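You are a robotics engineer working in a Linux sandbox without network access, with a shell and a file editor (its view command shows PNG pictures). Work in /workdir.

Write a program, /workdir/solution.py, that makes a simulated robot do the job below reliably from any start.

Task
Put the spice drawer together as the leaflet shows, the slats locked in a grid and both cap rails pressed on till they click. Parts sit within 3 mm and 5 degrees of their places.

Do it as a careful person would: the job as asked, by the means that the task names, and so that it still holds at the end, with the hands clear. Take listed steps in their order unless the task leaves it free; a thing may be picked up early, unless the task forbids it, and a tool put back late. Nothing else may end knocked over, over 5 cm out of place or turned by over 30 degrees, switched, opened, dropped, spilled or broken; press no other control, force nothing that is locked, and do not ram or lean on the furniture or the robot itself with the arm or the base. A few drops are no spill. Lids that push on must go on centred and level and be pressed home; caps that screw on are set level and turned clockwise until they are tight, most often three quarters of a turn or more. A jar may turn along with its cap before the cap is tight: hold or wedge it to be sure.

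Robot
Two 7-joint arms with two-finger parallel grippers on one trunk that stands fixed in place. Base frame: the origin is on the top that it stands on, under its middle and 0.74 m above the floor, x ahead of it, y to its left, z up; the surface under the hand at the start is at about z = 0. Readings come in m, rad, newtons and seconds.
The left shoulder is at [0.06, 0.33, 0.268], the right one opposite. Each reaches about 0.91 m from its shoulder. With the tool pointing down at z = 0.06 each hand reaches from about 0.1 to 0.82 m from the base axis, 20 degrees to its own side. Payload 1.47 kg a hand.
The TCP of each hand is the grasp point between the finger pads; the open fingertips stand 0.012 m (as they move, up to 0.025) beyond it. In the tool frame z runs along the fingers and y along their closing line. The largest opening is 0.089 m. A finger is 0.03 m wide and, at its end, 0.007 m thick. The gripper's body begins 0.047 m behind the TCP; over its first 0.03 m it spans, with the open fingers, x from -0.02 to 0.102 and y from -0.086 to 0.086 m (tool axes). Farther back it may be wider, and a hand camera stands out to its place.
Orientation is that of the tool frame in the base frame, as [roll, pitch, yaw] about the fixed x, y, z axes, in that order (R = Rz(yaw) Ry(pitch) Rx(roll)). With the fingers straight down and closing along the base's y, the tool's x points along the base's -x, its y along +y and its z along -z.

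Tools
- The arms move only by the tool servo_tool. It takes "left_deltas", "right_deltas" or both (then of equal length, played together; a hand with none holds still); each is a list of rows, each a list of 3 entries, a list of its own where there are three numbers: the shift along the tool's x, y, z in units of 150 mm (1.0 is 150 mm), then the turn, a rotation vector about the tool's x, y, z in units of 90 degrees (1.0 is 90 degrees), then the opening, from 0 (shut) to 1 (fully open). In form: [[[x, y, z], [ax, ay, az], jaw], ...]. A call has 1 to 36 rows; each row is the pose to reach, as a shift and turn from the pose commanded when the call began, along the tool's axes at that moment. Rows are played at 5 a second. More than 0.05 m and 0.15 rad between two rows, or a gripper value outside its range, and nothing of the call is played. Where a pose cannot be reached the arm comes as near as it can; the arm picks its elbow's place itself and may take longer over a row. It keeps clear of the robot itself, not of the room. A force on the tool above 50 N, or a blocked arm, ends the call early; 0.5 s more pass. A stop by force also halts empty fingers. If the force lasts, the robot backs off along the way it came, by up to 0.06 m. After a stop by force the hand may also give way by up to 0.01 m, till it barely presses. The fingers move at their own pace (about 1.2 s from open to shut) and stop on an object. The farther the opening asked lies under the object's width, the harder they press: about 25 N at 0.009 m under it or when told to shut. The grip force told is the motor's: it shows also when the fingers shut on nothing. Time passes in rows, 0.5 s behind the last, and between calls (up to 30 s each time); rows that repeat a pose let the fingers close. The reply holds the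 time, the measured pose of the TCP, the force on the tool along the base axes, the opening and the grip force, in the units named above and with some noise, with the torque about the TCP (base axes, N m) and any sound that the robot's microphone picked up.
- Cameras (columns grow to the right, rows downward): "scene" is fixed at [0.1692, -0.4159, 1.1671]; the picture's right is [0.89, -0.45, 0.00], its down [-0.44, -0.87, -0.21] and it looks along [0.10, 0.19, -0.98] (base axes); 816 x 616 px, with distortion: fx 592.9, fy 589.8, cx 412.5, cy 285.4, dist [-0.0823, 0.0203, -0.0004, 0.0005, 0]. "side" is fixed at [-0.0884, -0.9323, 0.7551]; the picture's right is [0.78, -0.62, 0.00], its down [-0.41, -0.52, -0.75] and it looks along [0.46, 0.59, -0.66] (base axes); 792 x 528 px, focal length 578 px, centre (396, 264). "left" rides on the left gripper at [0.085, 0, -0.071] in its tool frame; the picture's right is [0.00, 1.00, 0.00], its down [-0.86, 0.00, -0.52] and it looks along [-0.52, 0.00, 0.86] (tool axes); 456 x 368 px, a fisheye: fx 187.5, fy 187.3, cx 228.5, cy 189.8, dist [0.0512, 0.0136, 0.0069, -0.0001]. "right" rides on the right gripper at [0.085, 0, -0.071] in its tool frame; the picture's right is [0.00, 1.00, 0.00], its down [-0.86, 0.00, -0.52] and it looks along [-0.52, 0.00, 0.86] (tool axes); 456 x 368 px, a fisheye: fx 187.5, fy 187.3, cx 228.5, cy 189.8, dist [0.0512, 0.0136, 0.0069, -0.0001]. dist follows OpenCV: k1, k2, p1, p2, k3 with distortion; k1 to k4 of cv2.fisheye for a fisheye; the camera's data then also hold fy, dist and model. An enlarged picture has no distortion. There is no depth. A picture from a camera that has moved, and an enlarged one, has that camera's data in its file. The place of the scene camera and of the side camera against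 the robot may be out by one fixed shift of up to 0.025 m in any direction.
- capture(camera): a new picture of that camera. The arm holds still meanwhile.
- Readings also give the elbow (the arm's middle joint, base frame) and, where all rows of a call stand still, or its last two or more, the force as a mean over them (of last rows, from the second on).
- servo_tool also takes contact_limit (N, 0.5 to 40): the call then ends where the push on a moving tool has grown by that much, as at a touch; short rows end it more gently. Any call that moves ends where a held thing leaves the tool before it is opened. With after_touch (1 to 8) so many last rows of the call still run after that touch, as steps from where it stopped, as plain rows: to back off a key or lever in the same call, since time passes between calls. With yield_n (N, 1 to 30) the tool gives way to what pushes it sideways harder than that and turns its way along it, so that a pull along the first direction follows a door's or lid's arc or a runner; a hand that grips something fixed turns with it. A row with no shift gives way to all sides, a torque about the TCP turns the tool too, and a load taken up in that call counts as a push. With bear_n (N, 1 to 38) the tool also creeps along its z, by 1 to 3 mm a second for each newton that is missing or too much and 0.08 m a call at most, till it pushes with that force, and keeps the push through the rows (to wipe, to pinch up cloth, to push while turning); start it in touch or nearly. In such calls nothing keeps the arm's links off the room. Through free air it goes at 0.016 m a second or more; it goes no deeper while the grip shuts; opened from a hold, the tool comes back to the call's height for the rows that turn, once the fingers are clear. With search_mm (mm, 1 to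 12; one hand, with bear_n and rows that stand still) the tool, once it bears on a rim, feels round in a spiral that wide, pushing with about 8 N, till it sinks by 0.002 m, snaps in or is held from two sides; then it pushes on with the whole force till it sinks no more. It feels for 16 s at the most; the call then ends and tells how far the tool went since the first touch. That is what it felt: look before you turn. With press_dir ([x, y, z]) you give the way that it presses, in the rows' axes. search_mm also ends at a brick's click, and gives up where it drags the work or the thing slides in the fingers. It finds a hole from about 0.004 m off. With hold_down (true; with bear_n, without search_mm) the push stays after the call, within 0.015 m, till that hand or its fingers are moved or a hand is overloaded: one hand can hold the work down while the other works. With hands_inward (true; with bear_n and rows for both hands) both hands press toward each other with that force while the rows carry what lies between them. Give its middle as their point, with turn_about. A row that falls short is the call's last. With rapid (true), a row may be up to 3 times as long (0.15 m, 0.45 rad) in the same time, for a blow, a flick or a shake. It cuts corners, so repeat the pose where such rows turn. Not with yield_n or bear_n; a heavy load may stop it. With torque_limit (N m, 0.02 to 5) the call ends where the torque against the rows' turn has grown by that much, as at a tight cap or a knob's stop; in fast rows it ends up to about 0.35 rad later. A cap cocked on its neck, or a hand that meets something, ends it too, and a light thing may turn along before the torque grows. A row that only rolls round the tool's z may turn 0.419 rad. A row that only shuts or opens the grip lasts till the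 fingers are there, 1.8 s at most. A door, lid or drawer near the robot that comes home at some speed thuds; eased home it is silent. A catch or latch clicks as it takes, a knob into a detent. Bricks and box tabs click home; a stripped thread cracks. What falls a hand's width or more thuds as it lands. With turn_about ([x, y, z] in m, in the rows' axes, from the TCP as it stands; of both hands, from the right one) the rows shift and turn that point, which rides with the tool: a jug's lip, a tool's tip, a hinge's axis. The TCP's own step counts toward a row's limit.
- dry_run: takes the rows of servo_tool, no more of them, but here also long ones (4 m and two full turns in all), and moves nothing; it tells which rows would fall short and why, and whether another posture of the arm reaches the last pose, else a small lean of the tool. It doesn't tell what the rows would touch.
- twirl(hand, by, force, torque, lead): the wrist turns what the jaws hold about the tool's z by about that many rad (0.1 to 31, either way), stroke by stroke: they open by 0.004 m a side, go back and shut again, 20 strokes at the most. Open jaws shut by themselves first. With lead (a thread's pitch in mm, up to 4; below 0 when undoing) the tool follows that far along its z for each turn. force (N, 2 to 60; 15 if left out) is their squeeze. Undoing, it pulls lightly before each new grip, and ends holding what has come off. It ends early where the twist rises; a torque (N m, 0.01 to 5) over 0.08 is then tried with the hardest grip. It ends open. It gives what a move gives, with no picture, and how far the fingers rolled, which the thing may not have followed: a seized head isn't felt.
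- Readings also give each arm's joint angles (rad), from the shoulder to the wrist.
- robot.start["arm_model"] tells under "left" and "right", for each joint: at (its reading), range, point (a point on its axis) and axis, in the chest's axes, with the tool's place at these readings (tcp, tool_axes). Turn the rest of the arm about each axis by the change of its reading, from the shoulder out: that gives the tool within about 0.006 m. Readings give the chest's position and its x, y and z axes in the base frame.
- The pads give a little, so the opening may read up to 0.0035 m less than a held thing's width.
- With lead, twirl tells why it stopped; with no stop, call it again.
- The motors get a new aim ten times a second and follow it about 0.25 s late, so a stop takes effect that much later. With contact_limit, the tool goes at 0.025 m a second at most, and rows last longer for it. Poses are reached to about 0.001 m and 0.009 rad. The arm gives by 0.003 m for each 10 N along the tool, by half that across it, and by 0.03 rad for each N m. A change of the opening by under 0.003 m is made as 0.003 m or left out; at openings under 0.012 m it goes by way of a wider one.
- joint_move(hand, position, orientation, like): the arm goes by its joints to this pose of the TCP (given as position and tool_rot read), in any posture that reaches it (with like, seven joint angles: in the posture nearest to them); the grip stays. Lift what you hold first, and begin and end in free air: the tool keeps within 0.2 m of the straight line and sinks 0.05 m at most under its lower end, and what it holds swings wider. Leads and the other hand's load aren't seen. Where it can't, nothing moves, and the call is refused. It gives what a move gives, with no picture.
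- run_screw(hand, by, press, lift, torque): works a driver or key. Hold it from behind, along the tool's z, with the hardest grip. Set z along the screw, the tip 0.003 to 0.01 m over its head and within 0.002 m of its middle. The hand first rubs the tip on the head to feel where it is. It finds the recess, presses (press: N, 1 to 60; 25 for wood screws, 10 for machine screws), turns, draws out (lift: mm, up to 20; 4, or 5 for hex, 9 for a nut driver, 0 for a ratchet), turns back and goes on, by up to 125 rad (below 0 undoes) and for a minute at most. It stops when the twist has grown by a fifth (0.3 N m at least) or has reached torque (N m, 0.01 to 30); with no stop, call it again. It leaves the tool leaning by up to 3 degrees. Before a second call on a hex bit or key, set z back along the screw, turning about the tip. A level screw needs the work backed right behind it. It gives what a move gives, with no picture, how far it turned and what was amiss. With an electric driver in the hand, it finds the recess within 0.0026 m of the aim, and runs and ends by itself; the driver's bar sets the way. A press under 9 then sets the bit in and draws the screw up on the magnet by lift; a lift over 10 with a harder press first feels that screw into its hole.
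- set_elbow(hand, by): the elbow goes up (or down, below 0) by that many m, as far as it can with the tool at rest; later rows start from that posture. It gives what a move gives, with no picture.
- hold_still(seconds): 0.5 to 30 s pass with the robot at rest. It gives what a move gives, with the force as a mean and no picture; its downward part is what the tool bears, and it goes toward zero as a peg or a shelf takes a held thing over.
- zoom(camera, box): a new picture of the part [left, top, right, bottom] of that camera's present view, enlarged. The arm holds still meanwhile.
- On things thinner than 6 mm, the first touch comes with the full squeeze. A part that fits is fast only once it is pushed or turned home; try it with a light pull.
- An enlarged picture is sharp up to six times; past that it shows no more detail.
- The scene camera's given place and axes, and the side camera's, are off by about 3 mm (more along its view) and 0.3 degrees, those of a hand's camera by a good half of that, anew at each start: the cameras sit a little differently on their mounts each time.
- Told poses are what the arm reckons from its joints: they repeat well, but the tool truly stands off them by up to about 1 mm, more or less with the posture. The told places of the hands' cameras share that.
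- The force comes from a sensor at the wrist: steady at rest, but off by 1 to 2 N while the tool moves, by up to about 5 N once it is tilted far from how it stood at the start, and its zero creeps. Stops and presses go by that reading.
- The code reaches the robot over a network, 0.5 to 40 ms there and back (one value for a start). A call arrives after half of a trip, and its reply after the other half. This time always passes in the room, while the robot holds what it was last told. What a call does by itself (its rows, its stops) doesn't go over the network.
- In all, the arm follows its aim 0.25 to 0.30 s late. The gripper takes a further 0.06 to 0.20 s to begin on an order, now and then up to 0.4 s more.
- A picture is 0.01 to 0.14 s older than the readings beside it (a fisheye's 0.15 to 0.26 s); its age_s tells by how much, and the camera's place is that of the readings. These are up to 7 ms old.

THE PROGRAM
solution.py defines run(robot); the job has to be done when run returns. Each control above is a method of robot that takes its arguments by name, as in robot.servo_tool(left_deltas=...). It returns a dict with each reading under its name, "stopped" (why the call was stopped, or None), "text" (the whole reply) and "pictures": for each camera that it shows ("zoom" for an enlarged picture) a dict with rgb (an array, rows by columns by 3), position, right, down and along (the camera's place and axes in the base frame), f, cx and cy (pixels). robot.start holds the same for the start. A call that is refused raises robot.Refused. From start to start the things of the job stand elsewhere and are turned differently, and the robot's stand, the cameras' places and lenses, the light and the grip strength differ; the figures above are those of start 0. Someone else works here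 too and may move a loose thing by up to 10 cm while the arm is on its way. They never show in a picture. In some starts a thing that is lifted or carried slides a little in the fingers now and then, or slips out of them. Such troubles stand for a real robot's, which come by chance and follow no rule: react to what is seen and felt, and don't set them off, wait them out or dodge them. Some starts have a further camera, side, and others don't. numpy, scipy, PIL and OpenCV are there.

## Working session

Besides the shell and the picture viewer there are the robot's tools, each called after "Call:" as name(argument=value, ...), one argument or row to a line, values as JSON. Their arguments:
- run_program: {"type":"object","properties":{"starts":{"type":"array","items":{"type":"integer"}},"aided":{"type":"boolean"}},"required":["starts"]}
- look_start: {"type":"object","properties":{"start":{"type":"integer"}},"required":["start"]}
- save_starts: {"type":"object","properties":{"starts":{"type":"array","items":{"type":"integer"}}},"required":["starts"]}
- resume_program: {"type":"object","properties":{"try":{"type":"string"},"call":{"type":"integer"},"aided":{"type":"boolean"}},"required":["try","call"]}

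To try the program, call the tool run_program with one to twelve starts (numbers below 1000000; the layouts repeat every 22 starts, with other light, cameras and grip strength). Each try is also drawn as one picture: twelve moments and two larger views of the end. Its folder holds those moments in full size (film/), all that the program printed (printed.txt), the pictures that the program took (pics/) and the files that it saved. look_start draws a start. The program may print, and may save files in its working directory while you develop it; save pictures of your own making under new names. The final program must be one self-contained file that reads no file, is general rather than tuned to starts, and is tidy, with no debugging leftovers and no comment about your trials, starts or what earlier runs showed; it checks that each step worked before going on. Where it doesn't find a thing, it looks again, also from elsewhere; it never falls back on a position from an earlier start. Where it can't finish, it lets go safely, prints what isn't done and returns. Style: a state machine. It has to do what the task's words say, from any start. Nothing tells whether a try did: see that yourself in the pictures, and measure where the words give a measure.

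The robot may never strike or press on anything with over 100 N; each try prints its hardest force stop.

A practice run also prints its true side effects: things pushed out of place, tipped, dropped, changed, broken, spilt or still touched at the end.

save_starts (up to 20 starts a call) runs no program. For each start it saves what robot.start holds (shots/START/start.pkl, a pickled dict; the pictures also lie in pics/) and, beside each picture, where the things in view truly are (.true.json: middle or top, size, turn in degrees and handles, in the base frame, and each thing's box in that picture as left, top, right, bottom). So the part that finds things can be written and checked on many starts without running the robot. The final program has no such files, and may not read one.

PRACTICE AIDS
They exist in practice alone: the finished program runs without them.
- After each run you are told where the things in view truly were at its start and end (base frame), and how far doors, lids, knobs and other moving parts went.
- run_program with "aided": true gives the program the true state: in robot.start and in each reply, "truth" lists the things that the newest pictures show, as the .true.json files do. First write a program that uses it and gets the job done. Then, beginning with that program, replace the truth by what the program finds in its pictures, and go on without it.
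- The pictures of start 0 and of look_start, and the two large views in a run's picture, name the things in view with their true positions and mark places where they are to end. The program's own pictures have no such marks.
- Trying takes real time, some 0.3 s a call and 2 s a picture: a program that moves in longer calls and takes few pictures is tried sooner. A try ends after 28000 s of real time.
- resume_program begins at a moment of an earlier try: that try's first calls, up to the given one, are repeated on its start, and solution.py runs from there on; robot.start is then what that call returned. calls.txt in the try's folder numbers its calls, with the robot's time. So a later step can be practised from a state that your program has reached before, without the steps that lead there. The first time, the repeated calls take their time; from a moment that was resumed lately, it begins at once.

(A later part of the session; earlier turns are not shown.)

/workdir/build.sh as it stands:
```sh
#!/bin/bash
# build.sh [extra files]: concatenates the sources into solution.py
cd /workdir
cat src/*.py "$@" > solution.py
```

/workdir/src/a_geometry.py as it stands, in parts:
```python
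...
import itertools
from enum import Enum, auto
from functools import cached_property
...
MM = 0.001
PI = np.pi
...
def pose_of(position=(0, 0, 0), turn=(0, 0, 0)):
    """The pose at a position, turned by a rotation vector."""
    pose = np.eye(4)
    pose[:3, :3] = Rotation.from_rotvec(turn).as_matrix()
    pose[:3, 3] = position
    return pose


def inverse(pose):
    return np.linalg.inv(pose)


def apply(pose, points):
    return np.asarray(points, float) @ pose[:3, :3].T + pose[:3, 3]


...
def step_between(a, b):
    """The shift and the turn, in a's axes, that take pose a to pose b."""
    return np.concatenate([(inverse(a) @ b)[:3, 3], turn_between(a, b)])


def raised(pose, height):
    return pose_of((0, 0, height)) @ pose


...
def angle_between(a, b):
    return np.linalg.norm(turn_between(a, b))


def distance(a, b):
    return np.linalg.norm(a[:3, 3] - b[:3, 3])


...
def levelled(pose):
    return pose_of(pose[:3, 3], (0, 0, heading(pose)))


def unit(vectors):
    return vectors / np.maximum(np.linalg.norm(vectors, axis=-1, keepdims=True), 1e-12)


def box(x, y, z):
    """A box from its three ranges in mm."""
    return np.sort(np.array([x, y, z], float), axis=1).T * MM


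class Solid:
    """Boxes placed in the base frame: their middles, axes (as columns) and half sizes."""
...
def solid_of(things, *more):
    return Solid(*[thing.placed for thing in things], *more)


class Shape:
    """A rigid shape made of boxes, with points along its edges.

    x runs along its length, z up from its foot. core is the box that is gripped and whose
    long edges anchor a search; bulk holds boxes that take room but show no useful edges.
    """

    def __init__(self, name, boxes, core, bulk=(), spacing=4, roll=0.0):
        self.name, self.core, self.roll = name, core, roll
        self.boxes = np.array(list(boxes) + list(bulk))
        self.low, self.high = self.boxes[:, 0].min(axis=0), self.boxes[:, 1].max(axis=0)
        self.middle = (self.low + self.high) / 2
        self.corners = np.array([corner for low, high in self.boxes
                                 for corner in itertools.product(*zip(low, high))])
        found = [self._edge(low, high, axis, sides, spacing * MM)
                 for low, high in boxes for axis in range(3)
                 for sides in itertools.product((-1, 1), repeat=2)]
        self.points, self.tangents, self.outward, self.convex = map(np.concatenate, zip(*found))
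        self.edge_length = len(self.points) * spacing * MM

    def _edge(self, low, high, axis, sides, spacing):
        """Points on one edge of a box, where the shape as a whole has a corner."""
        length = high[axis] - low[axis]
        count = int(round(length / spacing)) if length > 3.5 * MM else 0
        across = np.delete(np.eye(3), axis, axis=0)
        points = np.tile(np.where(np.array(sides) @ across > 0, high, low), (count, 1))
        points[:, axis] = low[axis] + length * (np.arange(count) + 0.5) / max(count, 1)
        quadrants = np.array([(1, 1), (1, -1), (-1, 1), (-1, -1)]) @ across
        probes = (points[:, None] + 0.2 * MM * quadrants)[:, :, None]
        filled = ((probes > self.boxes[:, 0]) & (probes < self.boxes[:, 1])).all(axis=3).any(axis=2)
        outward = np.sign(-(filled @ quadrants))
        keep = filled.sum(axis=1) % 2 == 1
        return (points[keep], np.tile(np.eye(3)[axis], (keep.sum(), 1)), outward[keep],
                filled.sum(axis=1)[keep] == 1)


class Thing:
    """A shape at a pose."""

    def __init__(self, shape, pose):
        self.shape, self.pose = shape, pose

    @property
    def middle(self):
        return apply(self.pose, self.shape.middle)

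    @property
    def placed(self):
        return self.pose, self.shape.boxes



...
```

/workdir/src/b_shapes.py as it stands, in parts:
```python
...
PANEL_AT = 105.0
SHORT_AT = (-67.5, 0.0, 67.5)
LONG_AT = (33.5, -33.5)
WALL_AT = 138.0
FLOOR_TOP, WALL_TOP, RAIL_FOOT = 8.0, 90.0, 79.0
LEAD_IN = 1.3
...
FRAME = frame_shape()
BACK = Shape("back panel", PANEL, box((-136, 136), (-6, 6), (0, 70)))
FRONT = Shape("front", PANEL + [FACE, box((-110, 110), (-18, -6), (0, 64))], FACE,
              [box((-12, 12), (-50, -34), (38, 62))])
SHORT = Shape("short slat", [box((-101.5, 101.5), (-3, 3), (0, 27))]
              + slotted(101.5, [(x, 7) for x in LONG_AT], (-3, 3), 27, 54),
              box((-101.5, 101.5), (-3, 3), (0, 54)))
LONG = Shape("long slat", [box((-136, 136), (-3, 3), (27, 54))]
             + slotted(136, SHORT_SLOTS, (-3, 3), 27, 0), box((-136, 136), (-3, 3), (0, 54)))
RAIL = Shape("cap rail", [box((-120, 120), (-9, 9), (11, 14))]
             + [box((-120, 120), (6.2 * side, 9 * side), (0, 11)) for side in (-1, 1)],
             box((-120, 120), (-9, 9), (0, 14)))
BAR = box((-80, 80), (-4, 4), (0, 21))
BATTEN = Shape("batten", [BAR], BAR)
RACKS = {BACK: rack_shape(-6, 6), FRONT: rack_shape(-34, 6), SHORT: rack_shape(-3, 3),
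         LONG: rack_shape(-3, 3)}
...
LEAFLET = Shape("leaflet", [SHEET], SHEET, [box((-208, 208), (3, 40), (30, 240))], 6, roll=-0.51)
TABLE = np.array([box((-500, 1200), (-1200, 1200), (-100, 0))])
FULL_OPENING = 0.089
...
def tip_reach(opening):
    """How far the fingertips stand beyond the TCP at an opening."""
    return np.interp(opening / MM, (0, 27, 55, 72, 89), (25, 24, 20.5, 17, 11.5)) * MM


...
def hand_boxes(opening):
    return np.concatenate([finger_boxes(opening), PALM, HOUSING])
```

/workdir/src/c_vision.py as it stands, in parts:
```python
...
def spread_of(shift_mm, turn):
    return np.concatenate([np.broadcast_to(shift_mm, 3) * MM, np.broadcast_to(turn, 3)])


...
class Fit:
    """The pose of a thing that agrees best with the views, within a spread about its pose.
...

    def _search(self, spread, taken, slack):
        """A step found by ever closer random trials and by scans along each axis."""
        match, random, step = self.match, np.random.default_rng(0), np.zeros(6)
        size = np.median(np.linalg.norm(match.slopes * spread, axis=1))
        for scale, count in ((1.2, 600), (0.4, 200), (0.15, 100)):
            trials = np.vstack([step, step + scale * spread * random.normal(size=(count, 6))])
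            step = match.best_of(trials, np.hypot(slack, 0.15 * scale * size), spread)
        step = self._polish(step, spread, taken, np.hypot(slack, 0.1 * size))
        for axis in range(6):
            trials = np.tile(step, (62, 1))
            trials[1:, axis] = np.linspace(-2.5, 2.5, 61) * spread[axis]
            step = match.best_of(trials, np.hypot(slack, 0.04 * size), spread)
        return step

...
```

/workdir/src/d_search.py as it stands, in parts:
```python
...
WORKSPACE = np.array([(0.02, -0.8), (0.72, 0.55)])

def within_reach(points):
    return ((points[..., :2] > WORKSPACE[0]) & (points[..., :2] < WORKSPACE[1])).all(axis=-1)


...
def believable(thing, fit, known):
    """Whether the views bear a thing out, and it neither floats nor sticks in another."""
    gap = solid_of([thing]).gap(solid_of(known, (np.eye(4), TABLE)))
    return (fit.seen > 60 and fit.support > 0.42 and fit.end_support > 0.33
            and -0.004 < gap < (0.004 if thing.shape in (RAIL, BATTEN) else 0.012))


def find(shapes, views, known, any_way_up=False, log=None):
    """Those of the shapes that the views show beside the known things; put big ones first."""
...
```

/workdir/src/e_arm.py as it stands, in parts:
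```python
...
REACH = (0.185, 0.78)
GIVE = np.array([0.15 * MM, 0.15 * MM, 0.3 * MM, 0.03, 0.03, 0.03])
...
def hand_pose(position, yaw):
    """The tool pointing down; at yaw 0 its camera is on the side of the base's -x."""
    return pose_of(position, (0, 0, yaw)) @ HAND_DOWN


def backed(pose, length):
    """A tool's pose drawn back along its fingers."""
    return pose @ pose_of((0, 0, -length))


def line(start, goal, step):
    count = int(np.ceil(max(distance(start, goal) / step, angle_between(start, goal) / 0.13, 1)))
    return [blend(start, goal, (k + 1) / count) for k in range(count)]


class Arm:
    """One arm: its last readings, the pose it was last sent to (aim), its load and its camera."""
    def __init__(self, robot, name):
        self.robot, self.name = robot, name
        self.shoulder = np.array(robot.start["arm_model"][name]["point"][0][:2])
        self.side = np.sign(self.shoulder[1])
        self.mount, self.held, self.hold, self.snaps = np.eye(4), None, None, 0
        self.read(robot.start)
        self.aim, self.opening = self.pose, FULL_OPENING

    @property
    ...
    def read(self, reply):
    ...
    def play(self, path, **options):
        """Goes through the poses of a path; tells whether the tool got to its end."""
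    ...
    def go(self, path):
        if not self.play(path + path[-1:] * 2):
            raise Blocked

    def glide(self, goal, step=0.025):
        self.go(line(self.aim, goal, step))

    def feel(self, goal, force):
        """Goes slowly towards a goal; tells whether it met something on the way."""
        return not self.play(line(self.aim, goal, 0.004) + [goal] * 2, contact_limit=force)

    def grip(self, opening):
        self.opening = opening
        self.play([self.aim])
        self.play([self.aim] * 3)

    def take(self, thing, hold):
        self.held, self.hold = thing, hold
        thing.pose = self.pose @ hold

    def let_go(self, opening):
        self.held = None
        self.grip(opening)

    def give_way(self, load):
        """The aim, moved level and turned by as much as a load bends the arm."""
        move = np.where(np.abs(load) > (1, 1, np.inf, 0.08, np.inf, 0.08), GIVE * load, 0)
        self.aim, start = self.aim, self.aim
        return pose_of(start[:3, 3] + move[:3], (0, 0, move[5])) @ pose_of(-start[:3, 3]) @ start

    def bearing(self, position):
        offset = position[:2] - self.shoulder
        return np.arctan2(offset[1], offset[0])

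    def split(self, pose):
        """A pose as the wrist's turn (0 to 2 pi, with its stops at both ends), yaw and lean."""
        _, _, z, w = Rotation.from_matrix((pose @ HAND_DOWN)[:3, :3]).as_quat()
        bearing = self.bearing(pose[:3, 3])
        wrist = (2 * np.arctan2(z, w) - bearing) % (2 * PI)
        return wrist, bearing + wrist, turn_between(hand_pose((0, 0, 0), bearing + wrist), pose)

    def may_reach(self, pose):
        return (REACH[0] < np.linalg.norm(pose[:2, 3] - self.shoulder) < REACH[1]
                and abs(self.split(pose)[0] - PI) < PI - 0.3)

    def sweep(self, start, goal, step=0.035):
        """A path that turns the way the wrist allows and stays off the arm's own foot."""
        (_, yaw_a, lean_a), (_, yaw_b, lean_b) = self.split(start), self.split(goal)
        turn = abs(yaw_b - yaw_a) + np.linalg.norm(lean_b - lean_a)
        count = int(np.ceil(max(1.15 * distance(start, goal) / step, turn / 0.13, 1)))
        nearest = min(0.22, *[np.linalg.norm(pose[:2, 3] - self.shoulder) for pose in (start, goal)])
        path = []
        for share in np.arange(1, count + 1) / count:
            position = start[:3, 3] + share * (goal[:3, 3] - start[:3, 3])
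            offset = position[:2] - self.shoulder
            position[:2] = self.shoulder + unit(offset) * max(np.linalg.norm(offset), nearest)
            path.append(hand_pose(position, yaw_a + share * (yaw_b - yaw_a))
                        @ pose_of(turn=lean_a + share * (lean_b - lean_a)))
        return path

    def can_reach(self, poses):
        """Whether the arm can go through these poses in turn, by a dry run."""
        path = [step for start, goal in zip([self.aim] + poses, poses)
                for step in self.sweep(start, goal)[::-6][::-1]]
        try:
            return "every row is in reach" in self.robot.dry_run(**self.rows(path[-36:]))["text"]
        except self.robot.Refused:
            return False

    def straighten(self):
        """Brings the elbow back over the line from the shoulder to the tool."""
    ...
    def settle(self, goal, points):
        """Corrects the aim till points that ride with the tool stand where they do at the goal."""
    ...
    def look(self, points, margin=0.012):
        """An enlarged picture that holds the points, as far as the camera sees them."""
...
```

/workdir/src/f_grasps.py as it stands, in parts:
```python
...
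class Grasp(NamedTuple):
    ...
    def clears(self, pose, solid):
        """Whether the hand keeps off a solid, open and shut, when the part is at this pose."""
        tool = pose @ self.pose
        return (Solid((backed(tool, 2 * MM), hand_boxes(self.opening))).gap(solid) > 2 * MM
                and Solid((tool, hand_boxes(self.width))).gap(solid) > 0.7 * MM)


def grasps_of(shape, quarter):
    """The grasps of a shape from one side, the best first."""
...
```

```bash
cd /workdir && python - <<'EOF'
p='/workdir/src/a_geometry.py'; s=open(p).read()
s=s.replace('''    x runs along its length, z up from its foot. core is the box that is gripped and whose
    long edges anchor a search; bulk holds boxes that take room but show no useful edges.
    """

    def __init__(self, name, boxes, core, bulk=(), spacing=4, roll=0.0):
        self.name, self.core, self.roll = name, core, roll
''','''    x runs along its length, z up from its foot. core is the box whose long edges anchor a
    search; bulk holds boxes that take room but show no useful edges. It is gripped by its core
    or its other handles, best lead from the middle; roll is its lean when it stands.
    """

    def __init__(self, name, boxes, core, bulk=(), spacing=4, roll=0.0, lead=0.0, handles=()):
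        self.name, self.core, self.roll = name, core, roll
        self.lead, self.handles = lead * MM, [core, *handles]
''').replace("        self.edge_length = len(self.points) * spacing * MM\n","")
s=s.replace("count = int(round(length / spacing)) if","count = max(2, round(length / spacing)) if")
open(p,'w').write(s)
p='/workdir/src/b_shapes.py'; s=open(p).read()
s=s.replace('''box((-136, 136), (-3, 3), (0, 54)))
RAIL''','''box((-136, 136), (-3, 3), (0, 54)),
             lead=35)
RAIL''').replace("box((-120, 120), (-9, 9), (0, 14)))","box((-120, 120), (-9, 9), (0, 14)), lead=10)")
open(p,'w').write(s)
p='/workdir/src/e_arm.py'; s=open(p).read()
i=s.index("    def sweep("); j=s.index("    def can_reach")
s=s[:i]+'''    def kept_in_reach(self, pose):
        offset = pose[:2, 3] - self.shoulder
        inside = unit(offset) * np.clip(np.linalg.norm(offset), REACH[0] + 0.05, REACH[1] - 0.1)
        return pose_of((*(inside - offset), 0)) @ pose

    def sweep(self, start, goal, step=0.035):
        """A path that swings round the shoulder and turns the way the wrist allows."""
        first, last = (np.array([np.linalg.norm(pose[:2, 3] - self.shoulder), self.bearing(pose[:3, 3]),
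                                 pose[2, 3], self.split(pose)[1], *self.split(pose)[2]])
                       for pose in (start, goal))
        change = last - first
        length = np.linalg.norm(change[:3] * (1, max(first[0], last[0]), 1))
        count = int(np.ceil(max(length / step, (abs(change[3]) + np.linalg.norm(change[4:])) / 0.13, 1)))
        return [hand_pose((*(self.shoulder + radius * np.array([np.cos(bearing), np.sin(bearing)])), z), yaw)
                @ pose_of(turn=lean)
                for radius, bearing, z, yaw, *lean in np.linspace(first, last, count + 1)[1:]]

'''+s[j:]
i=s.index("    def give_way"); j=s.index("    def bearing")
s=s[:i]+'''    def eased(self, load):
        """The aim, shifted level and turned about the upright as far as a load bends the arm."""
        x, y, _, _, _, twist = np.where(np.abs(load) > (1, 1, 1, 0.08, 0.08, 0.08), GIVE * load, 0)
        return pose_of(self.aim[:3, 3] + (x, y, 0), (0, 0, twist)) @ pose_of(-self.aim[:3, 3]) @ self.aim

'''+s[j:]
open(p,'w').write(s)
EOF
cat > src/g_job.py <<'EOF'


# ---------------------------------------------------------------- the job

class Step(NamedTuple):
    """A step of the leaflet. seat is the part's place in the frame's axes, x away from the robot;
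    entrance is how high over that place the part first meets what takes it."""
    name: str
    shape: Shape
    seat: np.ndarray
    entrance: float


def step_of(name, shape, place, yaw, meets):
    return Step(name, shape, pose_of(np.array(place) * MM, (0, 0, yaw)), (meets - place[2]) * MM)


STEPS = ([step_of("the back panel", BACK, (PANEL_AT, 0, FLOOR_TOP), PI / 2, WALL_TOP),
          step_of("the front", FRONT, (-PANEL_AT, 0, FLOOR_TOP), -PI / 2, WALL_TOP)]
         + [step_of(f"the {side} short slat", SHORT, (0, y, FLOOR_TOP), 0, PANEL_TOP)
            for side, y in zip(("right", "middle", "left"), SHORT_AT)]
         + [step_of(f"the {side} long slat", LONG, (x, 0, FLOOR_TOP), PI / 2, WALL_TOP)
            for side, x in zip(("far", "near"), LONG_AT)]
         + [step_of(f"the {side} cap rail", RAIL, (0, y, RAIL_FOOT), 0, WALL_TOP)
            for side, y in (("right", -WALL_AT), ("left", WALL_AT))])
KIT = [LEAFLET, FRONT, BACK, LONG, LONG, RAIL, RAIL, SHORT, SHORT, SHORT, BATTEN, BATTEN]

CLEARANCE = 0.022
HOVER = 0.025
STAND_OFF = 0.06
OFF_MIDDLE = 0.051
NUDGES = ((0, 0), (0.8, 0), (0, 1.3), (0, -1.3), (1.5, 0), (-0.9, 0), (0.8, 2), (0.8, -2))
VISITS = 12


class State(Enum):
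    SURVEY = auto()
    CALIBRATE = auto()
    IDENTIFY = auto()
    CHOOSE = auto()
    LOCATE = auto()
    SEARCH = auto()
    PICK = auto()
    RESTAGE = auto()
    HAND_OVER = auto()
    ALIGN = auto()
    INSERT = auto()
    PRESS = auto()
    VERIFY = auto()
    RECOVER = auto()
    INSPECT = auto()
    FINISH = auto()


def core_corners(thing):
    return apply(thing.pose, list(itertools.product(*thing.shape.core.T)))


def ends_of(shape):
    """The two ends of a part's foot, in its axes."""
    return np.array([(x, 0, 0) for x in shape.core[:, 0]])


def flips_of(shape):
    """The turns that leave a part as it was."""
    return [np.eye(4)] + [pose_of(turn=(0, 0, PI))] * (shape not in (BACK, FRONT))


class Bench:
    """What is known of the things on the table, and the moves and looks among them."""

    def __init__(self, robot):
        self.arms = [Arm(robot, name) for name in ("left", "right")]
        self.frame, self.fixtures, self.parts, self.fitted = None, [], [], {}

    def things(self, *left_out):
        return [thing for thing in [self.frame] + self.fixtures + self.parts
                if thing and thing not in left_out]

    def room(self, *left_out):
        """The solid that hands and their loads keep off: the things, the table, the arms' feet."""
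        return solid_of(self.things(*left_out), (np.eye(4), TABLE),
                        *[(pose_of((*arm.shoulder, 0)), PILLAR) for arm in self.arms])

    def partner(self, arm):
        return self.arms[arm is self.arms[0]]

    def nearest_arms(self, position):
        return sorted(self.arms, key=lambda arm: np.linalg.norm(position[:2] - arm.shoulder))

    def move(self, arm, goal):
        """Up, across at the least height that is clear, and down to the goal."""
        room, hand, best = self.room(arm.held), hand_boxes(max(arm.opening, arm.width)), None
        load = [(np.eye(4), hand)] + ([(arm.hold, arm.held.shape.boxes)] if arm.held else [])
        for height in max(arm.aim[2, 3], goal[2, 3]) + np.arange(0, 0.25, 0.02):
            start, above = (raised(pose, height - pose[2, 3]) for pose in (arm.aim, goal))
            across = [start] + arm.sweep(start, above)
            gap = min(Solid(*[(pose @ at, boxes) for at, boxes in load]).gap(room) for pose in across)
            if best is None or gap > best[0] + MM:
                best = gap, line(arm.aim, start, 0.02) + across + [above] + line(above, goal, 0.025)
            if gap > CLEARANCE:
                break
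        arm.go(best[1])

    def park(self, arm):
        if distance(arm.aim, arm.home) > 0.01:
            self.move(arm, arm.home)
            arm.straighten()

    def views_from(self, arm, poses, points):
        self.park(self.partner(arm))
        views = []
        for pose in poses:
            self.move(arm, arm.kept_in_reach(pose))
            views.append(arm.look(points))
        return views

    def ring(self, arm, middle, height, radius):
        """Views of the surroundings of a point from four sides."""
        wrists = np.linspace(0.25, 1.75, 4)[::1 if arm.split(arm.aim)[0] < PI else -1] * PI
        poses = [hand_pose((*middle[:2], height + 0.03 * (k % 2)), arm.bearing(middle) + wrist)
                 for k, wrist in enumerate(wrists)]
        points = [(middle[0] + radius * np.cos(turn), middle[1] + radius * np.sin(turn), 0.05)
                  for turn in np.arange(8) * PI / 4]
        return self.views_from(arm, poses, points)

    def tour(self, height=0.33):
        """Views of the whole table: each hand goes over its half in a zigzag."""
        views = []
        for arm in sorted(self.arms, key=lambda arm: distance(arm.aim, arm.home)):
            self.park(arm)
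        for arm in self.arms:
            outer, middle = WORKSPACE[int(arm.side > 0), 1] - 0.12 * arm.side, WORKSPACE[:, 1].mean()
            for k, y in enumerate(np.linspace(outer, middle, 7)):
                pose = hand_pose((0.27 + 0.18 * (k % 2), y, height), arm.side * PI / 2)
                points = [(x, y + side * arm.side, 0.03) for x in (0.12, 0.58) for side in (-0.24, 0.2)]
                views += self.views_from(arm, [pose], points)
        return views

    def place_frame(self, pose):
        """Sets the frame's pose, level and facing the robot; the fitted parts go with it."""
        top = pose_of((0, 0, WALL_TOP * MM), (0, 0, PI * (pose[0, 0] < 0)))
        self.frame.pose = raised(levelled(pose @ top), -WALL_TOP * MM)
        for part, place in self.fitted.items():
            part.pose = self.frame.pose @ place

    def refit_frame(self, views):
        """Measures the frame anew; tells whether the views show it near its last place."""
        for spread in (spread_of((1.5, 1.5, 0.8), (0.001, 0.001, 0.006)),
                       spread_of((8, 8, 0.8), (0.001, 0.001, 0.04))):
            fit = Fit(self.frame, views, self.things(self.frame), spread)
            if fit.support > 0.4:
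                self.place_frame(fit.pose)
                return True
        return False

    def add(self, things):
        """Takes in things that were found; a part that stands just over the table is in a rack."""
        for thing in things:
            (self.parts if thing.shape in (*RACKS, RAIL) else self.fixtures).append(thing)
            if thing.shape in RACKS and thing.pose[2, 2] > 0.99 and abs(thing.pose[2, 3] - 0.005) < 0.0025:
                self.fixtures.append(Thing(RACKS[thing.shape], thing.pose))

    def missing(self):
        shapes = list(KIT)
        for thing in self.things():
            if thing.shape in shapes:
                shapes.remove(thing.shape)
        return shapes


class Job(Bench):
    """The state machine: each state is a method that returns the next state."""

    def __init__(self, robot):
        super().__init__(robot)
        self.steps, self.views, self.visits = list(STEPS), [], Counter()
        self.arm = self.part = self.grasp = self.flip = None
        self.spoilt, self.caught, self.away, self.clicked = [], 0, 1, False

    def run(self):
        state = State.SURVEY
        while state is not State.FINISH:
            self.visits[state] += 1
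            if self.visits[state] > VISITS:
                break
            try:
                state = getattr(self, state.name.lower())()
            except Dropped:
                state = State.SEARCH
            except Blocked:
                state = State.RECOVER
        self.finish()

    @property
    def step(self):
        return self.steps[0]

    def target(self, flip):
        """Where the step's part belongs; a short slat follows the panels' play in their grooves."""
        seat = self.step.seat
        if self.step.shape is SHORT:
            back, front = (place[1, 3] for place in list(self.fitted.values())[:2])
            seat = (pose_of((0, (back + front) / 2, 0)) @ seat
                    @ pose_of(turn=(0, 0, (back - front) / (2 * PANEL_AT * MM))))
        return self.frame.pose @ seat @ flip

    # ---- finding the kit

    def survey(self):
        self.views = self.tour(0.33 + 0.03 * (self.visits[State.SURVEY] - 1))
        if self.frame:
            return State.IDENTIFY
        for self.frame in find([FRAME], self.views, []):
            return State.CALIBRATE
        return State.SURVEY if self.visits[State.SURVEY] < 3 else State.FINISH

    def calibrate(self):
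        views = [view for arm in self.arms[::-1] for view in self.ring(arm, self.frame.middle, 0.22, 0.18)]
        calibrate(self.frame, views, self.things(self.frame))
        self.place_frame(self.frame.pose)
        return State.IDENTIFY

    def identify(self):
        self.add(find(self.missing(), self.views, self.things(), self.visits[State.SURVEY] > 2))
        complete = all(shape in (LEAFLET, BATTEN) for shape in self.missing())
        return State.CHOOSE if complete or self.visits[State.SURVEY] > 2 else State.SURVEY

    # ---- taking a part

    def choose(self):
        if not self.steps:
            return State.INSPECT
        self.visits.clear()
        self.spoilt, self.caught, self.clicked = [], 0, False
        loose = [part for part in self.parts if part.shape is self.step.shape and part not in self.fitted]
        self.part = min(loose, key=lambda part: distance(part.pose, self.frame.pose @ self.step.seat),
                        default=None)
        return State.LOCATE if self.part else State.SEARCH

    def seat_flip(self, arm, grasp):
        """The way round in which this grasp can bring the part to its seat, if there is one."""
        if grasp.quarter or abs(grasp.along) > OFF_MIDDLE:
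            return None
        room, wrist = self.room(self.part), arm.split(self.part.pose @ grasp.pose)[0]
        flips = [flip for flip in flips_of(self.part.shape) if arm.may_reach(self.target(flip) @ grasp.pose)
                 and grasp.clears(self.target(flip), room)]
        return min(flips, key=lambda flip: abs(arm.split(self.target(flip) @ grasp.pose)[0] - wrist),
                   default=None)

    def plan(self):
        """Chooses the arm and the grasp for the part as it lies; tells whether there are any."""
        part, room, options = self.part, self.room(self.part), []
        for quarter in range(4):
            slant = (part.pose @ pose_of(turn=(quarter * PI / 2, 0, 0)))[2, 2]
            for rank, arm in enumerate(self.nearest_arms(part.middle) if slant > 0.55 else ()):
                for grasp in grasps_of(part.shape, quarter):
                    outwards = (part.pose @ grasp.pose)[0, 0] > 0
                    options.append((grasp.cost + 3 * rank + 6 * (1 - slant) + 2 * (quarter > 0)
                                    + 0.3 * (not outwards), arm, grasp))
        trials = 0
        for _, arm, grasp in sorted(options, key=lambda option: option[0]):
            tool = part.pose @ grasp.pose
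            if (not arm.may_reach(tool) or any(distance(tool, old) < 0.015 for old in self.spoilt)
                    or not grasp.clears(part.pose, room)):
                continue
            flip = self.seat_flip(arm, grasp)
            if flip is None and not (grasp.quarter or part.shape is RAIL):
                continue
            self.park(self.partner(arm))
            seat = [] if flip is None else [raised(self.target(flip) @ grasp.pose, height)
                                            for height in (self.step.entrance + HOVER, 0)]
            if arm.can_reach([backed(tool, STAND_OFF), tool] + seat):
                self.arm, self.grasp, self.flip = arm, grasp, flip
                return True
            trials += 1
            if trials > 30:
                break
        return False

    def locate(self):
        if not self.plan():
            return State.SEARCH if self.visits[State.SEARCH] < 2 else State.FINISH
        arm, part, expected = self.arm, self.part, self.part.pose
        arm.opening = self.grasp.opening
        self.move(arm, backed(part.pose @ self.grasp.pose, STAND_OFF))
        fit = Fit(part, [arm.look(core_corners(part))], self.things(part),
                  self.spread_as_it_lies(part))
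        if not fit.good:
            return State.SEARCH
        part.pose = fit.pose
        moved = np.linalg.norm(apply(expected, ends_of(part.shape)) - apply(part.pose, ends_of(part.shape)), axis=1)
        return State.PICK if moved.max() < 0.004 else State.LOCATE

    def spread_as_it_lies(self, part):
        """The doubt in a resting part's pose: it is mostly level, along the table."""
        upright = np.abs(part.pose[2, :3])
        return spread_of(2.5 - 1.8 * upright, 0.003 + 0.012 * upright)

    def search(self):
        lost, shape = self.part, self.step.shape
        if lost in self.parts:
            self.parts.remove(lost)
        for arm in self.arms:
            arm.let_go(FULL_OPENING)
            arm.glide(raised(arm.aim, max(0, 0.24 - arm.aim[2, 3])))
        near = lost is not None and self.visits[State.SEARCH] % 3
        views = (self.ring(self.nearest_arms(lost.middle)[0], lost.middle, 0.26, 0.24) if near
                 else self.tour())
        self.refit_frame(views)
        for self.part in find([shape], views, self.things(), any_way_up=True):
            self.parts.append(self.part)
            return State.VERIFY if self.misfit() < 0.004 else State.LOCATE
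        return State.SEARCH if self.visits[State.SEARCH] < 6 else State.FINISH

    def close_on(self, arm, grasp):
        """Goes in from the stand-off and shuts the fingers; tells whether they hold the part."""
        part, goal = self.part, self.part.pose @ grasp.pose
        arm.glide(backed(goal, 0.032), 0.015)
        if arm.feel(goal, 5):
            if distance(arm.pose, goal) > 0.003:
                return False
            arm.glide(backed(arm.aim, 1.2 * MM))
        rest = arm.load
        arm.grip(0)
        if abs(arm.width - grasp.width) > 0.003:
            arm.grip(grasp.opening)
            return False
        off = step_between(goal, arm.pose) * (1, 0, 1, 0, 1, 0)
        arm.take(part, inverse(grasp.pose @ pose_of(off[:3], off[3:])))
        arm.glide(arm.eased(arm.load - rest))
        return True

    def pick(self):
        arm, grasp = self.arm, self.grasp
        if not self.close_on(arm, grasp):
            self.spoilt += [self.part.pose @ grasp.pose] * (self.visits[State.PICK] > 1)
            arm.glide(backed(arm.aim, STAND_OFF), 0.015)
            return State.SEARCH
        arm.glide(raised(arm.aim, 0.03), 0.008)
        return self.after_grasp()

    def after_grasp(self):
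        if self.grasp.quarter:
            return State.HAND_OVER
        return State.RESTAGE if self.flip is None else State.ALIGN

    def free_place(self):
        """The nearest pose on the table with room all round the held part."""
        part, arm, others = self.part, self.arm, solid_of(self.things(self.part))
        shifts = sorted(itertools.product(np.arange(-0.2, 0.21, 0.01), repeat=2), key=np.linalg.norm)
        for shift in shifts:
            pose = pose_of((*shift, -part.pose[2, 3])) @ levelled(part.pose)
            if (within_reach(apply(pose, ends_of(part.shape)), 0.06).all()
                    and arm.may_reach(pose @ inverse(arm.hold))
                    and np.linalg.norm(pose[:2, 3] - arm.shoulder) > REACH[0] + 0.06
                    and Solid((pose, part.shape.boxes)).gap(others) > 0.032):
                return pose
        return None

    def put_down(self):
        arm, place = self.arm, self.free_place()
        if place is not None:
            self.move(arm, raised(place @ inverse(arm.hold), 0.02))
        arm.feel(raised(arm.aim, -0.024 if place is not None else -0.2), 4)
        arm.let_go(self.grasp.width + 0.012)
        arm.glide(raised(arm.aim, STAND_OFF), 0.015)

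    def restage(self):
        self.put_down()
        self.part.pose = raised(levelled(self.part.pose), -self.part.pose[2, 3])
        return State.LOCATE

    def hand_over(self):
        return State.FINISH

    # ---- fitting it

    def align(self):
        arm, part = self.arm, self.part
        hover = raised(self.target(self.flip) @ inverse(arm.hold), self.step.entrance + HOVER)
        self.move(arm, hover)
        edge = apply(arm.pose, [(x, 0, 0) for x in (0.02, 0.12)])
        views = [arm.look(edge), arm.look(core_corners(self.frame))]
        if not self.refit_frame(views):
            views = self.ring(arm, self.frame.middle, 0.3, 0.24)
            for frame in find([FRAME], views, self.things(self.frame, *self.fitted)):
                self.place_frame(frame.pose)
            return State.ALIGN
        fit = Fit(part, views[:1], self.things(part), spread_of((0.6, 0.7, 3), (0.004, 0.02, 0.004)),
                  pivot=inverse(arm.hold)[:3, 3])
        self.note(fit)
        arm.take(part, inverse(arm.pose) @ fit.pose)
        wanted = raised(self.target(self.flip) @ inverse(arm.hold), self.step.entrance + HOVER)
        near = distance(hover, wanted) < 0.01 and angle_between(hover, wanted) < 0.04
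        return State.INSERT if near else State.ALIGN

    def note(self, *anything):
        pass

    def insert(self):
        arm, part, entrance = self.arm, self.part, self.step.entrance
        along, across = NUDGES[self.caught % len(NUDGES)]
        target = self.target(self.flip) @ pose_of((self.away * along * MM, across * MM, 0))
        entry, rest = raised(target @ inverse(arm.hold), entrance + 0.003), arm.load
        arm.glide(entry, 0.01)
        arm.settle(entry, apply(arm.hold, ends_of(part.shape)))
        height, pushes = entrance, 0
        while height > -0.01 and pushes < 3:
            drop = 0.0065 if height > entrance - 0.008 else 0.01
            met = arm.feel(raised(arm.eased(arm.load - rest), -drop), 10 + 4 * pushes)
            load, height = arm.load - rest, part.pose[2, 3] - target[2, 3]
            tipping = load[3:] @ part.pose[:3, 1]
            self.note(height, load, met)
            if met or load[2] > 3 or abs(tipping) > 0.25:
                if height > entrance - 0.0045:
                    self.caught += 1
                    self.away = np.sign(tipping) if abs(tipping) > 0.1 else self.away
                    return State.ALIGN
                pushes += 3 if height < 0.005 else 1
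        arm.glide(raised(arm.aim, GIVE[2] * max(0, arm.load[2] - rest[2])))
        arm.let_go(self.grasp.width + 0.014)
        arm.glide(backed(arm.aim, 0.04), 0.012)
        part.pose = self.target(self.flip)
        return State.PRESS if part.shape is RAIL else State.VERIFY

    def press(self):
        arm, part = self.arm, self.part
        top, snaps = part.shape.core.mean(axis=0), arm.snaps
        top[2] = part.shape.core[1, 2] + tip_reach(0)
        yaw = arm.split(arm.aim)[1]
        arm.grip(0)
        for along in (0, 0.07, -0.07):
            touch = hand_pose(apply(part.pose, top + (along, 0, 0)), yaw)
            self.move(arm, raised(touch, 0.025))
            rest = arm.load
            arm.glide(raised(touch, 0.01))
            arm.feel(raised(arm.aim, -0.1), 5)
            for _ in range(8):
                if arm.snaps > snaps or arm.load[2] - rest[2] > (38 if part.shape is RAIL else 12):
                    break
                arm.play(line(arm.aim, raised(arm.aim, -0.0025), 0.002) + [raised(arm.aim, -0.0025)] * 2)
                self.note(arm.pose[2, 3] - touch[2, 3], arm.load - rest, arm.snaps)
            arm.glide(raised(arm.pose, 0.02), 0.01)
            if arm.snaps > snaps or part.shape is not RAIL:
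                break
        self.clicked |= arm.snaps > snaps
        return State.VERIFY

    def misfit(self):
        """How far the part's ends are from their places."""
        ends = ends_of(self.part.shape) + (0, 0, 0.02)
        return min(np.linalg.norm(apply(self.part.pose, ends) - apply(self.target(flip), ends), axis=1).max()
                   for flip in flips_of(self.part.shape))

    def verify(self):
        arm, part = self.arm, self.part
        arm.opening = FULL_OPENING
        above = hand_pose((*part.middle[:2], 0.21), arm.split(arm.aim)[1])
        views = self.views_from(arm, [above @ pose_of((0, aside, 0)) for aside in (-0.07, 0.07)],
                                core_corners(part))
        self.refit_frame(views)
        fit = Fit(part, views, self.things(part), spread_of((1.5, 1.2, 3), (0.01, 0.015, 0.006)))
        self.note(fit)
        if not fit.good:
            return State.SEARCH
        part.pose = fit.pose
        if self.misfit() > 0.0028:
            return State.PRESS if self.visits[State.PRESS] < 2 else State.LOCATE
        self.fitted[part] = inverse(self.frame.pose) @ part.pose
        self.steps.pop(0)
        arm.straighten()
        return State.CHOOSE

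    def recover(self):
        for arm in self.arms:
            arm.play(line(arm.aim, raised(arm.aim, 0.04), 0.01))
            arm.straighten()
        if self.part is None:
            return State.SURVEY
        return self.after_grasp() if self.arm and self.arm.held else State.SEARCH

    def inspect(self):
        return State.FINISH

    def finish(self):
        for arm in self.arms:
            if arm.held:
                self.put_down()
        for arm in self.arms:
            self.park(arm)
        print("Not done: " + ", ".join(step.name for step in self.steps) if self.steps
              else "The drawer is assembled.")


def run(robot):
    Job(robot).run()
EOF
python - <<'EOF'
p='/workdir/src/a_geometry.py'; s=open(p).read()
s=s.replace("from enum import","from collections import Counter\nfrom enum import")
open(p,'w').write(s)
p='/workdir/src/b_shapes.py'; s=open(p).read()
s=s.replace("FLOOR_TOP, WALL_TOP, RAIL_FOOT = 8.0, 90.0, 79.0","FLOOR_TOP, PANEL_TOP, WALL_TOP, RAIL_FOOT = 8.0, 78.0, 90.0, 79.0")
s=s.replace("\nFULL_OPENING","PILLAR = np.array([box((-65, 65), (-65, 65), (0, 380))])\n\nFULL_OPENING",1)
open(p,'w').write(s)
p='/workdir/src/d_search.py'; s=open(p).read()
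s=s.replace('''def within_reach(points):
    return ((points[..., :2] > WORKSPACE[0]) & (points[..., :2] < WORKSPACE[1])).all(axis=-1)''','''def within_reach(points, margin=0.0):
    return ((points[..., :2] > WORKSPACE[0] + margin) & (points[..., :2] < WORKSPACE[1] - margin)).all(axis=-1)''')
s=s.replace('''    return (fit.seen > 60 and fit.support > 0.42 and fit.end_support > 0.33
            and -0.004 < gap < (0.004 if thing.shape in (RAIL, BATTEN) else 0.012))''','''    return fit.good and fit.seen > 60 and -0.004 < gap < (0.004 if thing.shape in (RAIL, BATTEN) else 0.012)''')
open(p,'w').write(s)
p='/workdir/src/c_vision.py'; s=open(p).read()
s=s.replace('''    def _search(self''','''    @property
    def good(self):
        return self.support > 0.42 and self.end_support > 0.3

    def _search(self''')
open(p,'w').write(s)
EOF
cat > tail_dev.py <<'EOF'


# ================= development hooks
import pickle, time
_LOG = open('log.txt', 'w'); _VIEWS = []; _T0 = time.process_time(); _CTX = {'state': '', 't': 0}
np.set_printoptions(precision=4, suppress=True, linewidth=170)
def _show(p): return '(%.1f %.1f %.1f | %.2f %.2f %.2f)' % (*(p[:3, 3] * 1000), *Rotation.from_matrix(p[:3, :3]).as_euler('xyz', degrees=True))
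def _log(*a): print(*a, file=_LOG, flush=True)
def _pack(things): return [(t.shape.name, t.pose, t.shape.boxes) for t in things if t.shape]
_look = Arm.look
def _look2(self, *a, **k):
    v = _look(self, *a, **k); v.n = len(_VIEWS); j = _CTX['job']
    _VIEWS.append(dict(tag=_CTX['state'], arm=self.name, told=v.told, focal=v.focal, centre=v.centre, rgb=v.image.astype(np.uint8), gripper=v.gripper, mount=self.mount, things=_pack(j.things()), truth=_CTX.get('truth'), held=self.held and (self.held.shape.name, self.hold)))
    if _CTX.get('truth') and j.part and _CTX['state'] not in ('survey', 'calibrate'):
        t = min(_CTX['truth'], key=lambda t: np.linalg.norm(t['centre'] - j.part.middle))
        _log('    truth', t['name'], t['centre'], t['yaw'], t['tilt'], t['foot_top_z'], 'believed', j.part.middle)
    return v
Arm.look = _look2
_read = Arm.read
def _read2(self, reply):
    _CTX['t'] = reply.get('time_s', 0); _CTX['calls'] = _CTX.get('calls', -2) + 1
    if reply.get('truth'): _CTX['truth'] = reply['truth']
    x = [l for l in reply.get('text', '').splitlines() if not l.startswith(('left', 'right', 'chest', 'time')) and 'as much as was asked' not in l and 'picture' not in l]
    if x and _CTX['state']: _log('    !', self.name, ' / '.join(x)[:300])
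    _read(self, reply)
Arm.read = _read2
_can = Arm.can_reach
def _can2(self, poses):
    r = _can(self, poses); _CTX['calls'] += 1
    if not r: _log('    no reach', self.name, [_show(p) for p in poses])
    return r
Arm.can_reach = _can2
_settle = Arm.settle
def _settle2(self, goal, points):
    c = _CTX['calls']; m0 = (apply(self.pose, points) - apply(goal, points)) * 1000; _settle(self, goal, points)
    _log('    settle', np.round(m0.ravel(), 1), '->', np.round((apply(self.pose, points) - apply(goal, points)).ravel() * 1000, 1), 'in', _CTX['calls'] - c)
Arm.settle = _settle2
_fit = Fit.__init__
def _fit2(self, thing, views, others, spread, *a, **k):
    _fit(self, thing, views, others, spread, *a, **k)
    if _CTX['state'] != 'calibrate':
        pv = pose_of(k.get('pivot', thing.shape.middle))
        _log('    fit', thing.shape.name, 'v%d-%d' % (views[0].n, views[-1].n), _show(self.pose), 'step', np.round(step_between(thing.pose @ pv, self.pose @ pv) * 1000, 1), 'sup %.2f end %.2f n %d' % (self.support, self.end_support, self.seen))
Fit.__init__ = _fit2
def _note(self, *a):
    if not isinstance(a[0], Fit): _log('     ', '%.1f' % (a[0] * 1000), *[np.round(x, 2) if isinstance(x, np.ndarray) else x for x in a[1:]])
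Job.note = _note
def _wrap(name):
    f = getattr(Job, name)
    def g(self):
        _CTX['state'] = name; _CTX['job'] = self; _CTX.setdefault('seq', []).append(name)
        _log('%s [%s] call %d t=%.0f cpu=%.0f' % (name.upper(), self.steps[0].name if self.steps else '', _CTX['calls'], _CTX['t'], time.process_time() - _T0))
        try: return f(self)
        except (Dropped, Blocked) as e:
            _log('    **', type(e).__name__, [_show(a.pose) for a in self.arms]); _CTX['seq'].append(type(e).__name__.upper()); raise
        finally:
            if name == 'calibrate': _log('    mounts', [_show(a.mount) for a in self.arms], _show(self.frame.pose))
            if name in ('pick', 'hand_over') and self.grasp: _log('    grasp', self.arm.name, 'q', self.grasp.quarter, 'along %.0f open %.0f w %.1f' % (self.grasp.along * 1000, self.grasp.opening * 1000, self.arm.width * 1000), _show(self.grasp.pose))
    setattr(Job, name, g)
for _s in State: _wrap(_s.name.lower())
_run = run
def run(robot):
    try: _run(robot)
    finally:
        pickle.dump(_VIEWS, open('data.pkl', 'wb'))
        c = Counter(_CTX['seq']); base = dict(survey=1, calibrate=1, identify=1, choose=10, locate=9, pick=9, align=9, insert=9, verify=9, press=2, inspect=1, finish=1)
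        print('extra', {k: v - base.get(k, 0) for k, v in c.items() if v != base.get(k, 0)}, 't=%.0f cpu=%.0f' % (_CTX['t'], time.process_time() - _T0))
EOF
./build.sh tail_dev.py && python -c "import solution" && rm -f log.txt
```

```text
(no output)
```

Call:
run_program(
  starts=[8,1],
  aided=true,
)

```text
start 8: the program crashed; ended at 21 s after 6 calls; force stops 0; side effects: none; picture: runs/013_start8/film.png
truly, at the start (base frame, m): drawer back panel middle [0.33, 0.025, 0.04], turned 180.0 degrees; spice drawer front middle [0.33, -0.499, 0.055], turned 0.0 degrees; short divider slat middle [0.33, 0.078, 0.032], turned 0.0 degrees; short divider slat middle [0.33, 0.126, 0.032], turned 0.0 degrees; short divider slat middle [0.33, 0.174, 0.032], turned 0.0 degrees; long divider slat middle [0.33, -0.385, 0.032], turned 0.0 degrees; long divider slat middle [0.33, -0.433, 0.032], turned 0.0 degrees; cap rail middle [0.35, 0.315, 0.007], turned 91.0 degrees; cap rail middle [0.337, -0.668, 0.007], turned -59.0 degrees; drawer leaflet middle [0.586, -0.13, 0.133], turned -91.0 degrees; drawer frame middle [0.315, -0.18, 0.046], turned -90.0 degrees
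truly, at the end (base frame, m): drawer back panel middle [0.33, 0.025, 0.04], turned 180.0 degrees; spice drawer front middle [0.33, -0.499, 0.055], turned 0.0 degrees; short divider slat middle [0.33, 0.078, 0.032], turned 0.0 degrees; short divider slat middle [0.33, 0.126, 0.032], turned 0.0 degrees; short divider slat middle [0.33, 0.174, 0.032], turned 0.0 degrees; long divider slat middle [0.33, -0.385, 0.032], turned 0.0 degrees; long divider slat middle [0.33, -0.433, 0.032], turned 0.0 degrees; cap rail middle [0.35, 0.315, 0.007], turned 91.0 degrees; cap rail middle [0.337, -0.668, 0.007], turned -59.0 degrees
extra {} t=0 cpu=0
Traceback (most recent call last):
  File "solution.py", line 1468, in run
    try: _run(robot)
         ~~~~^^^^^^^
  File "solution.py", line 1405, in run
    Job(robot).run()
    ~~~~~~~~~~~~~~^^
  File "solution.py", line 1096, in run
    state = getattr(self, state.name.lower())()
  File "solution.py", line 1458, in g
    try: return f(self)
                ~^^^^^^
  File "solution.py", line 1119, in survey
    self.views = self.tour(0.33 + 0.03 * (self.visits[State.SURVEY] - 1))
                 ~~~~~~~~~^^^^^^^^^^^^^^^^^^^^^^^^^^^^^^^^^^^^^^^^^^^^^^^
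  File "solution.py", line 1045, in tour
    views += self.views_from(arm, [pose], points)
             ~~~~~~~~~~~~~~~^^^^^^^^^^^^^^^^^^^^^
  File "solution.py", line 1023, in views_from
    views.append(arm.look(points))
                 ~~~~~~~~^^^^^^^^
  File "solution.py", line 1417, in _look2
    v = _look(self, *a, **k); v.n = len(_VIEWS); j = _CTX['job']
  File "solution.py", line 868, in look
    self.read(reply)
    ~~~~~~~~~^^^^^^^
  File "solution.py", line 1430, in _read2
    _read(self, reply)
    ~~~~~^^^^^^^^^^^^^
  File "solution.py", line 727, in read
    self.pose = pose_of(reply[self.name + "_position"])
                        ~~~~~^^^^^^^^^^^^^^^^^^^^^^^^^
KeyError: 'left_position'

start 1: the program crashed; ended at 21 s after 6 calls; force stops 0; side effects: none; picture: runs/013_start1/film.png
truly, at the start (base frame, m): drawer back panel middle [0.33, 0.025, 0.04], turned -180.0 degrees; spice drawer front middle [0.33, -0.499, 0.055], turned 0.0 degrees; short divider slat middle [0.33, 0.078, 0.032], turned 0.0 degrees; short divider slat middle [0.33, 0.126, 0.032], turned 0.0 degrees; short divider slat middle [0.33, 0.174, 0.032], turned 0.0 degrees; long divider slat middle [0.33, -0.385, 0.032], turned 0.0 degrees; long divider slat middle [0.33, -0.433, 0.032], turned 0.0 degrees; cap rail middle [0.319, 0.259, 0.007], turned -79.0 degrees; cap rail middle [0.362, -0.668, 0.007], turned -79.0 degrees; drawer leaflet middle [0.579, -0.139, 0.133], turned -90.0 degrees; drawer frame middle [0.315, -0.18, 0.046], turned -90.0 degrees
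truly, at the end (base frame, m): drawer back panel middle [0.33, 0.025, 0.04], turned -180.0 degrees; spice drawer front middle [0.33, -0.499, 0.055], turned 0.0 degrees; short divider slat middle [0.33, 0.078, 0.032], turned 0.0 degrees; short divider slat middle [0.33, 0.126, 0.032], turned 0.0 degrees; short divider slat middle [0.33, 0.174, 0.032], turned 0.0 degrees; long divider slat middle [0.33, -0.385, 0.032], turned 0.0 degrees; long divider slat middle [0.33, -0.433, 0.032], turned 0.0 degrees; cap rail middle [0.319, 0.259, 0.007], turned -79.0 degrees; cap rail middle [0.362, -0.668, 0.007], turned -79.0 degrees
extra {} t=0 cpu=0
Traceback (most recent call last):
  File "solution.py", line 1468, in run
    try: _run(robot)
         ~~~~^^^^^^^
  File "solution.py", line 1405, in run
    Job(robot).run()
    ~~~~~~~~~~~~~~^^
  File "solution.py", line 1096, in run
    state = getattr(self, state.name.lower())()
  File "solution.py", line 1458, in g
    try: return f(self)
                ~^^^^^^
  File "solution.py", line 1119, in survey
    self.views = self.tour(0.33 + 0.03 * (self.visits[State.SURVEY] - 1))
                 ~~~~~~~~~^^^^^^^^^^^^^^^^^^^^^^^^^^^^^^^^^^^^^^^^^^^^^^^
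  File "solution.py", line 1045, in tour
    views += self.views_from(arm, [pose], points)
             ~~~~~~~~~~~~~~~^^^^^^^^^^^^^^^^^^^^^
  File "solution.py", line 1023, in views_from
    views.append(arm.look(points))
                 ~~~~~~~~^^^^^^^^
  File "solution.py", line 1417, in _look2
    v = _look(self, *a, **k); v.n = len(_VIEWS); j = _CTX['job']
  File "solution.py", line 868, in look
    self.read(reply)
    ~~~~~~~~~^^^^^^^
  File "solution.py", line 1430, in _read2
    _read(self, reply)
    ~~~~~^^^^^^^^^^^^^
  File "solution.py", line 727, in read
    self.pose = pose_of(reply[self.name + "_position"])
                        ~~~~~^^^^^^^^^^^^^^^^^^^^^^^^^
KeyError: 'left_position'
```

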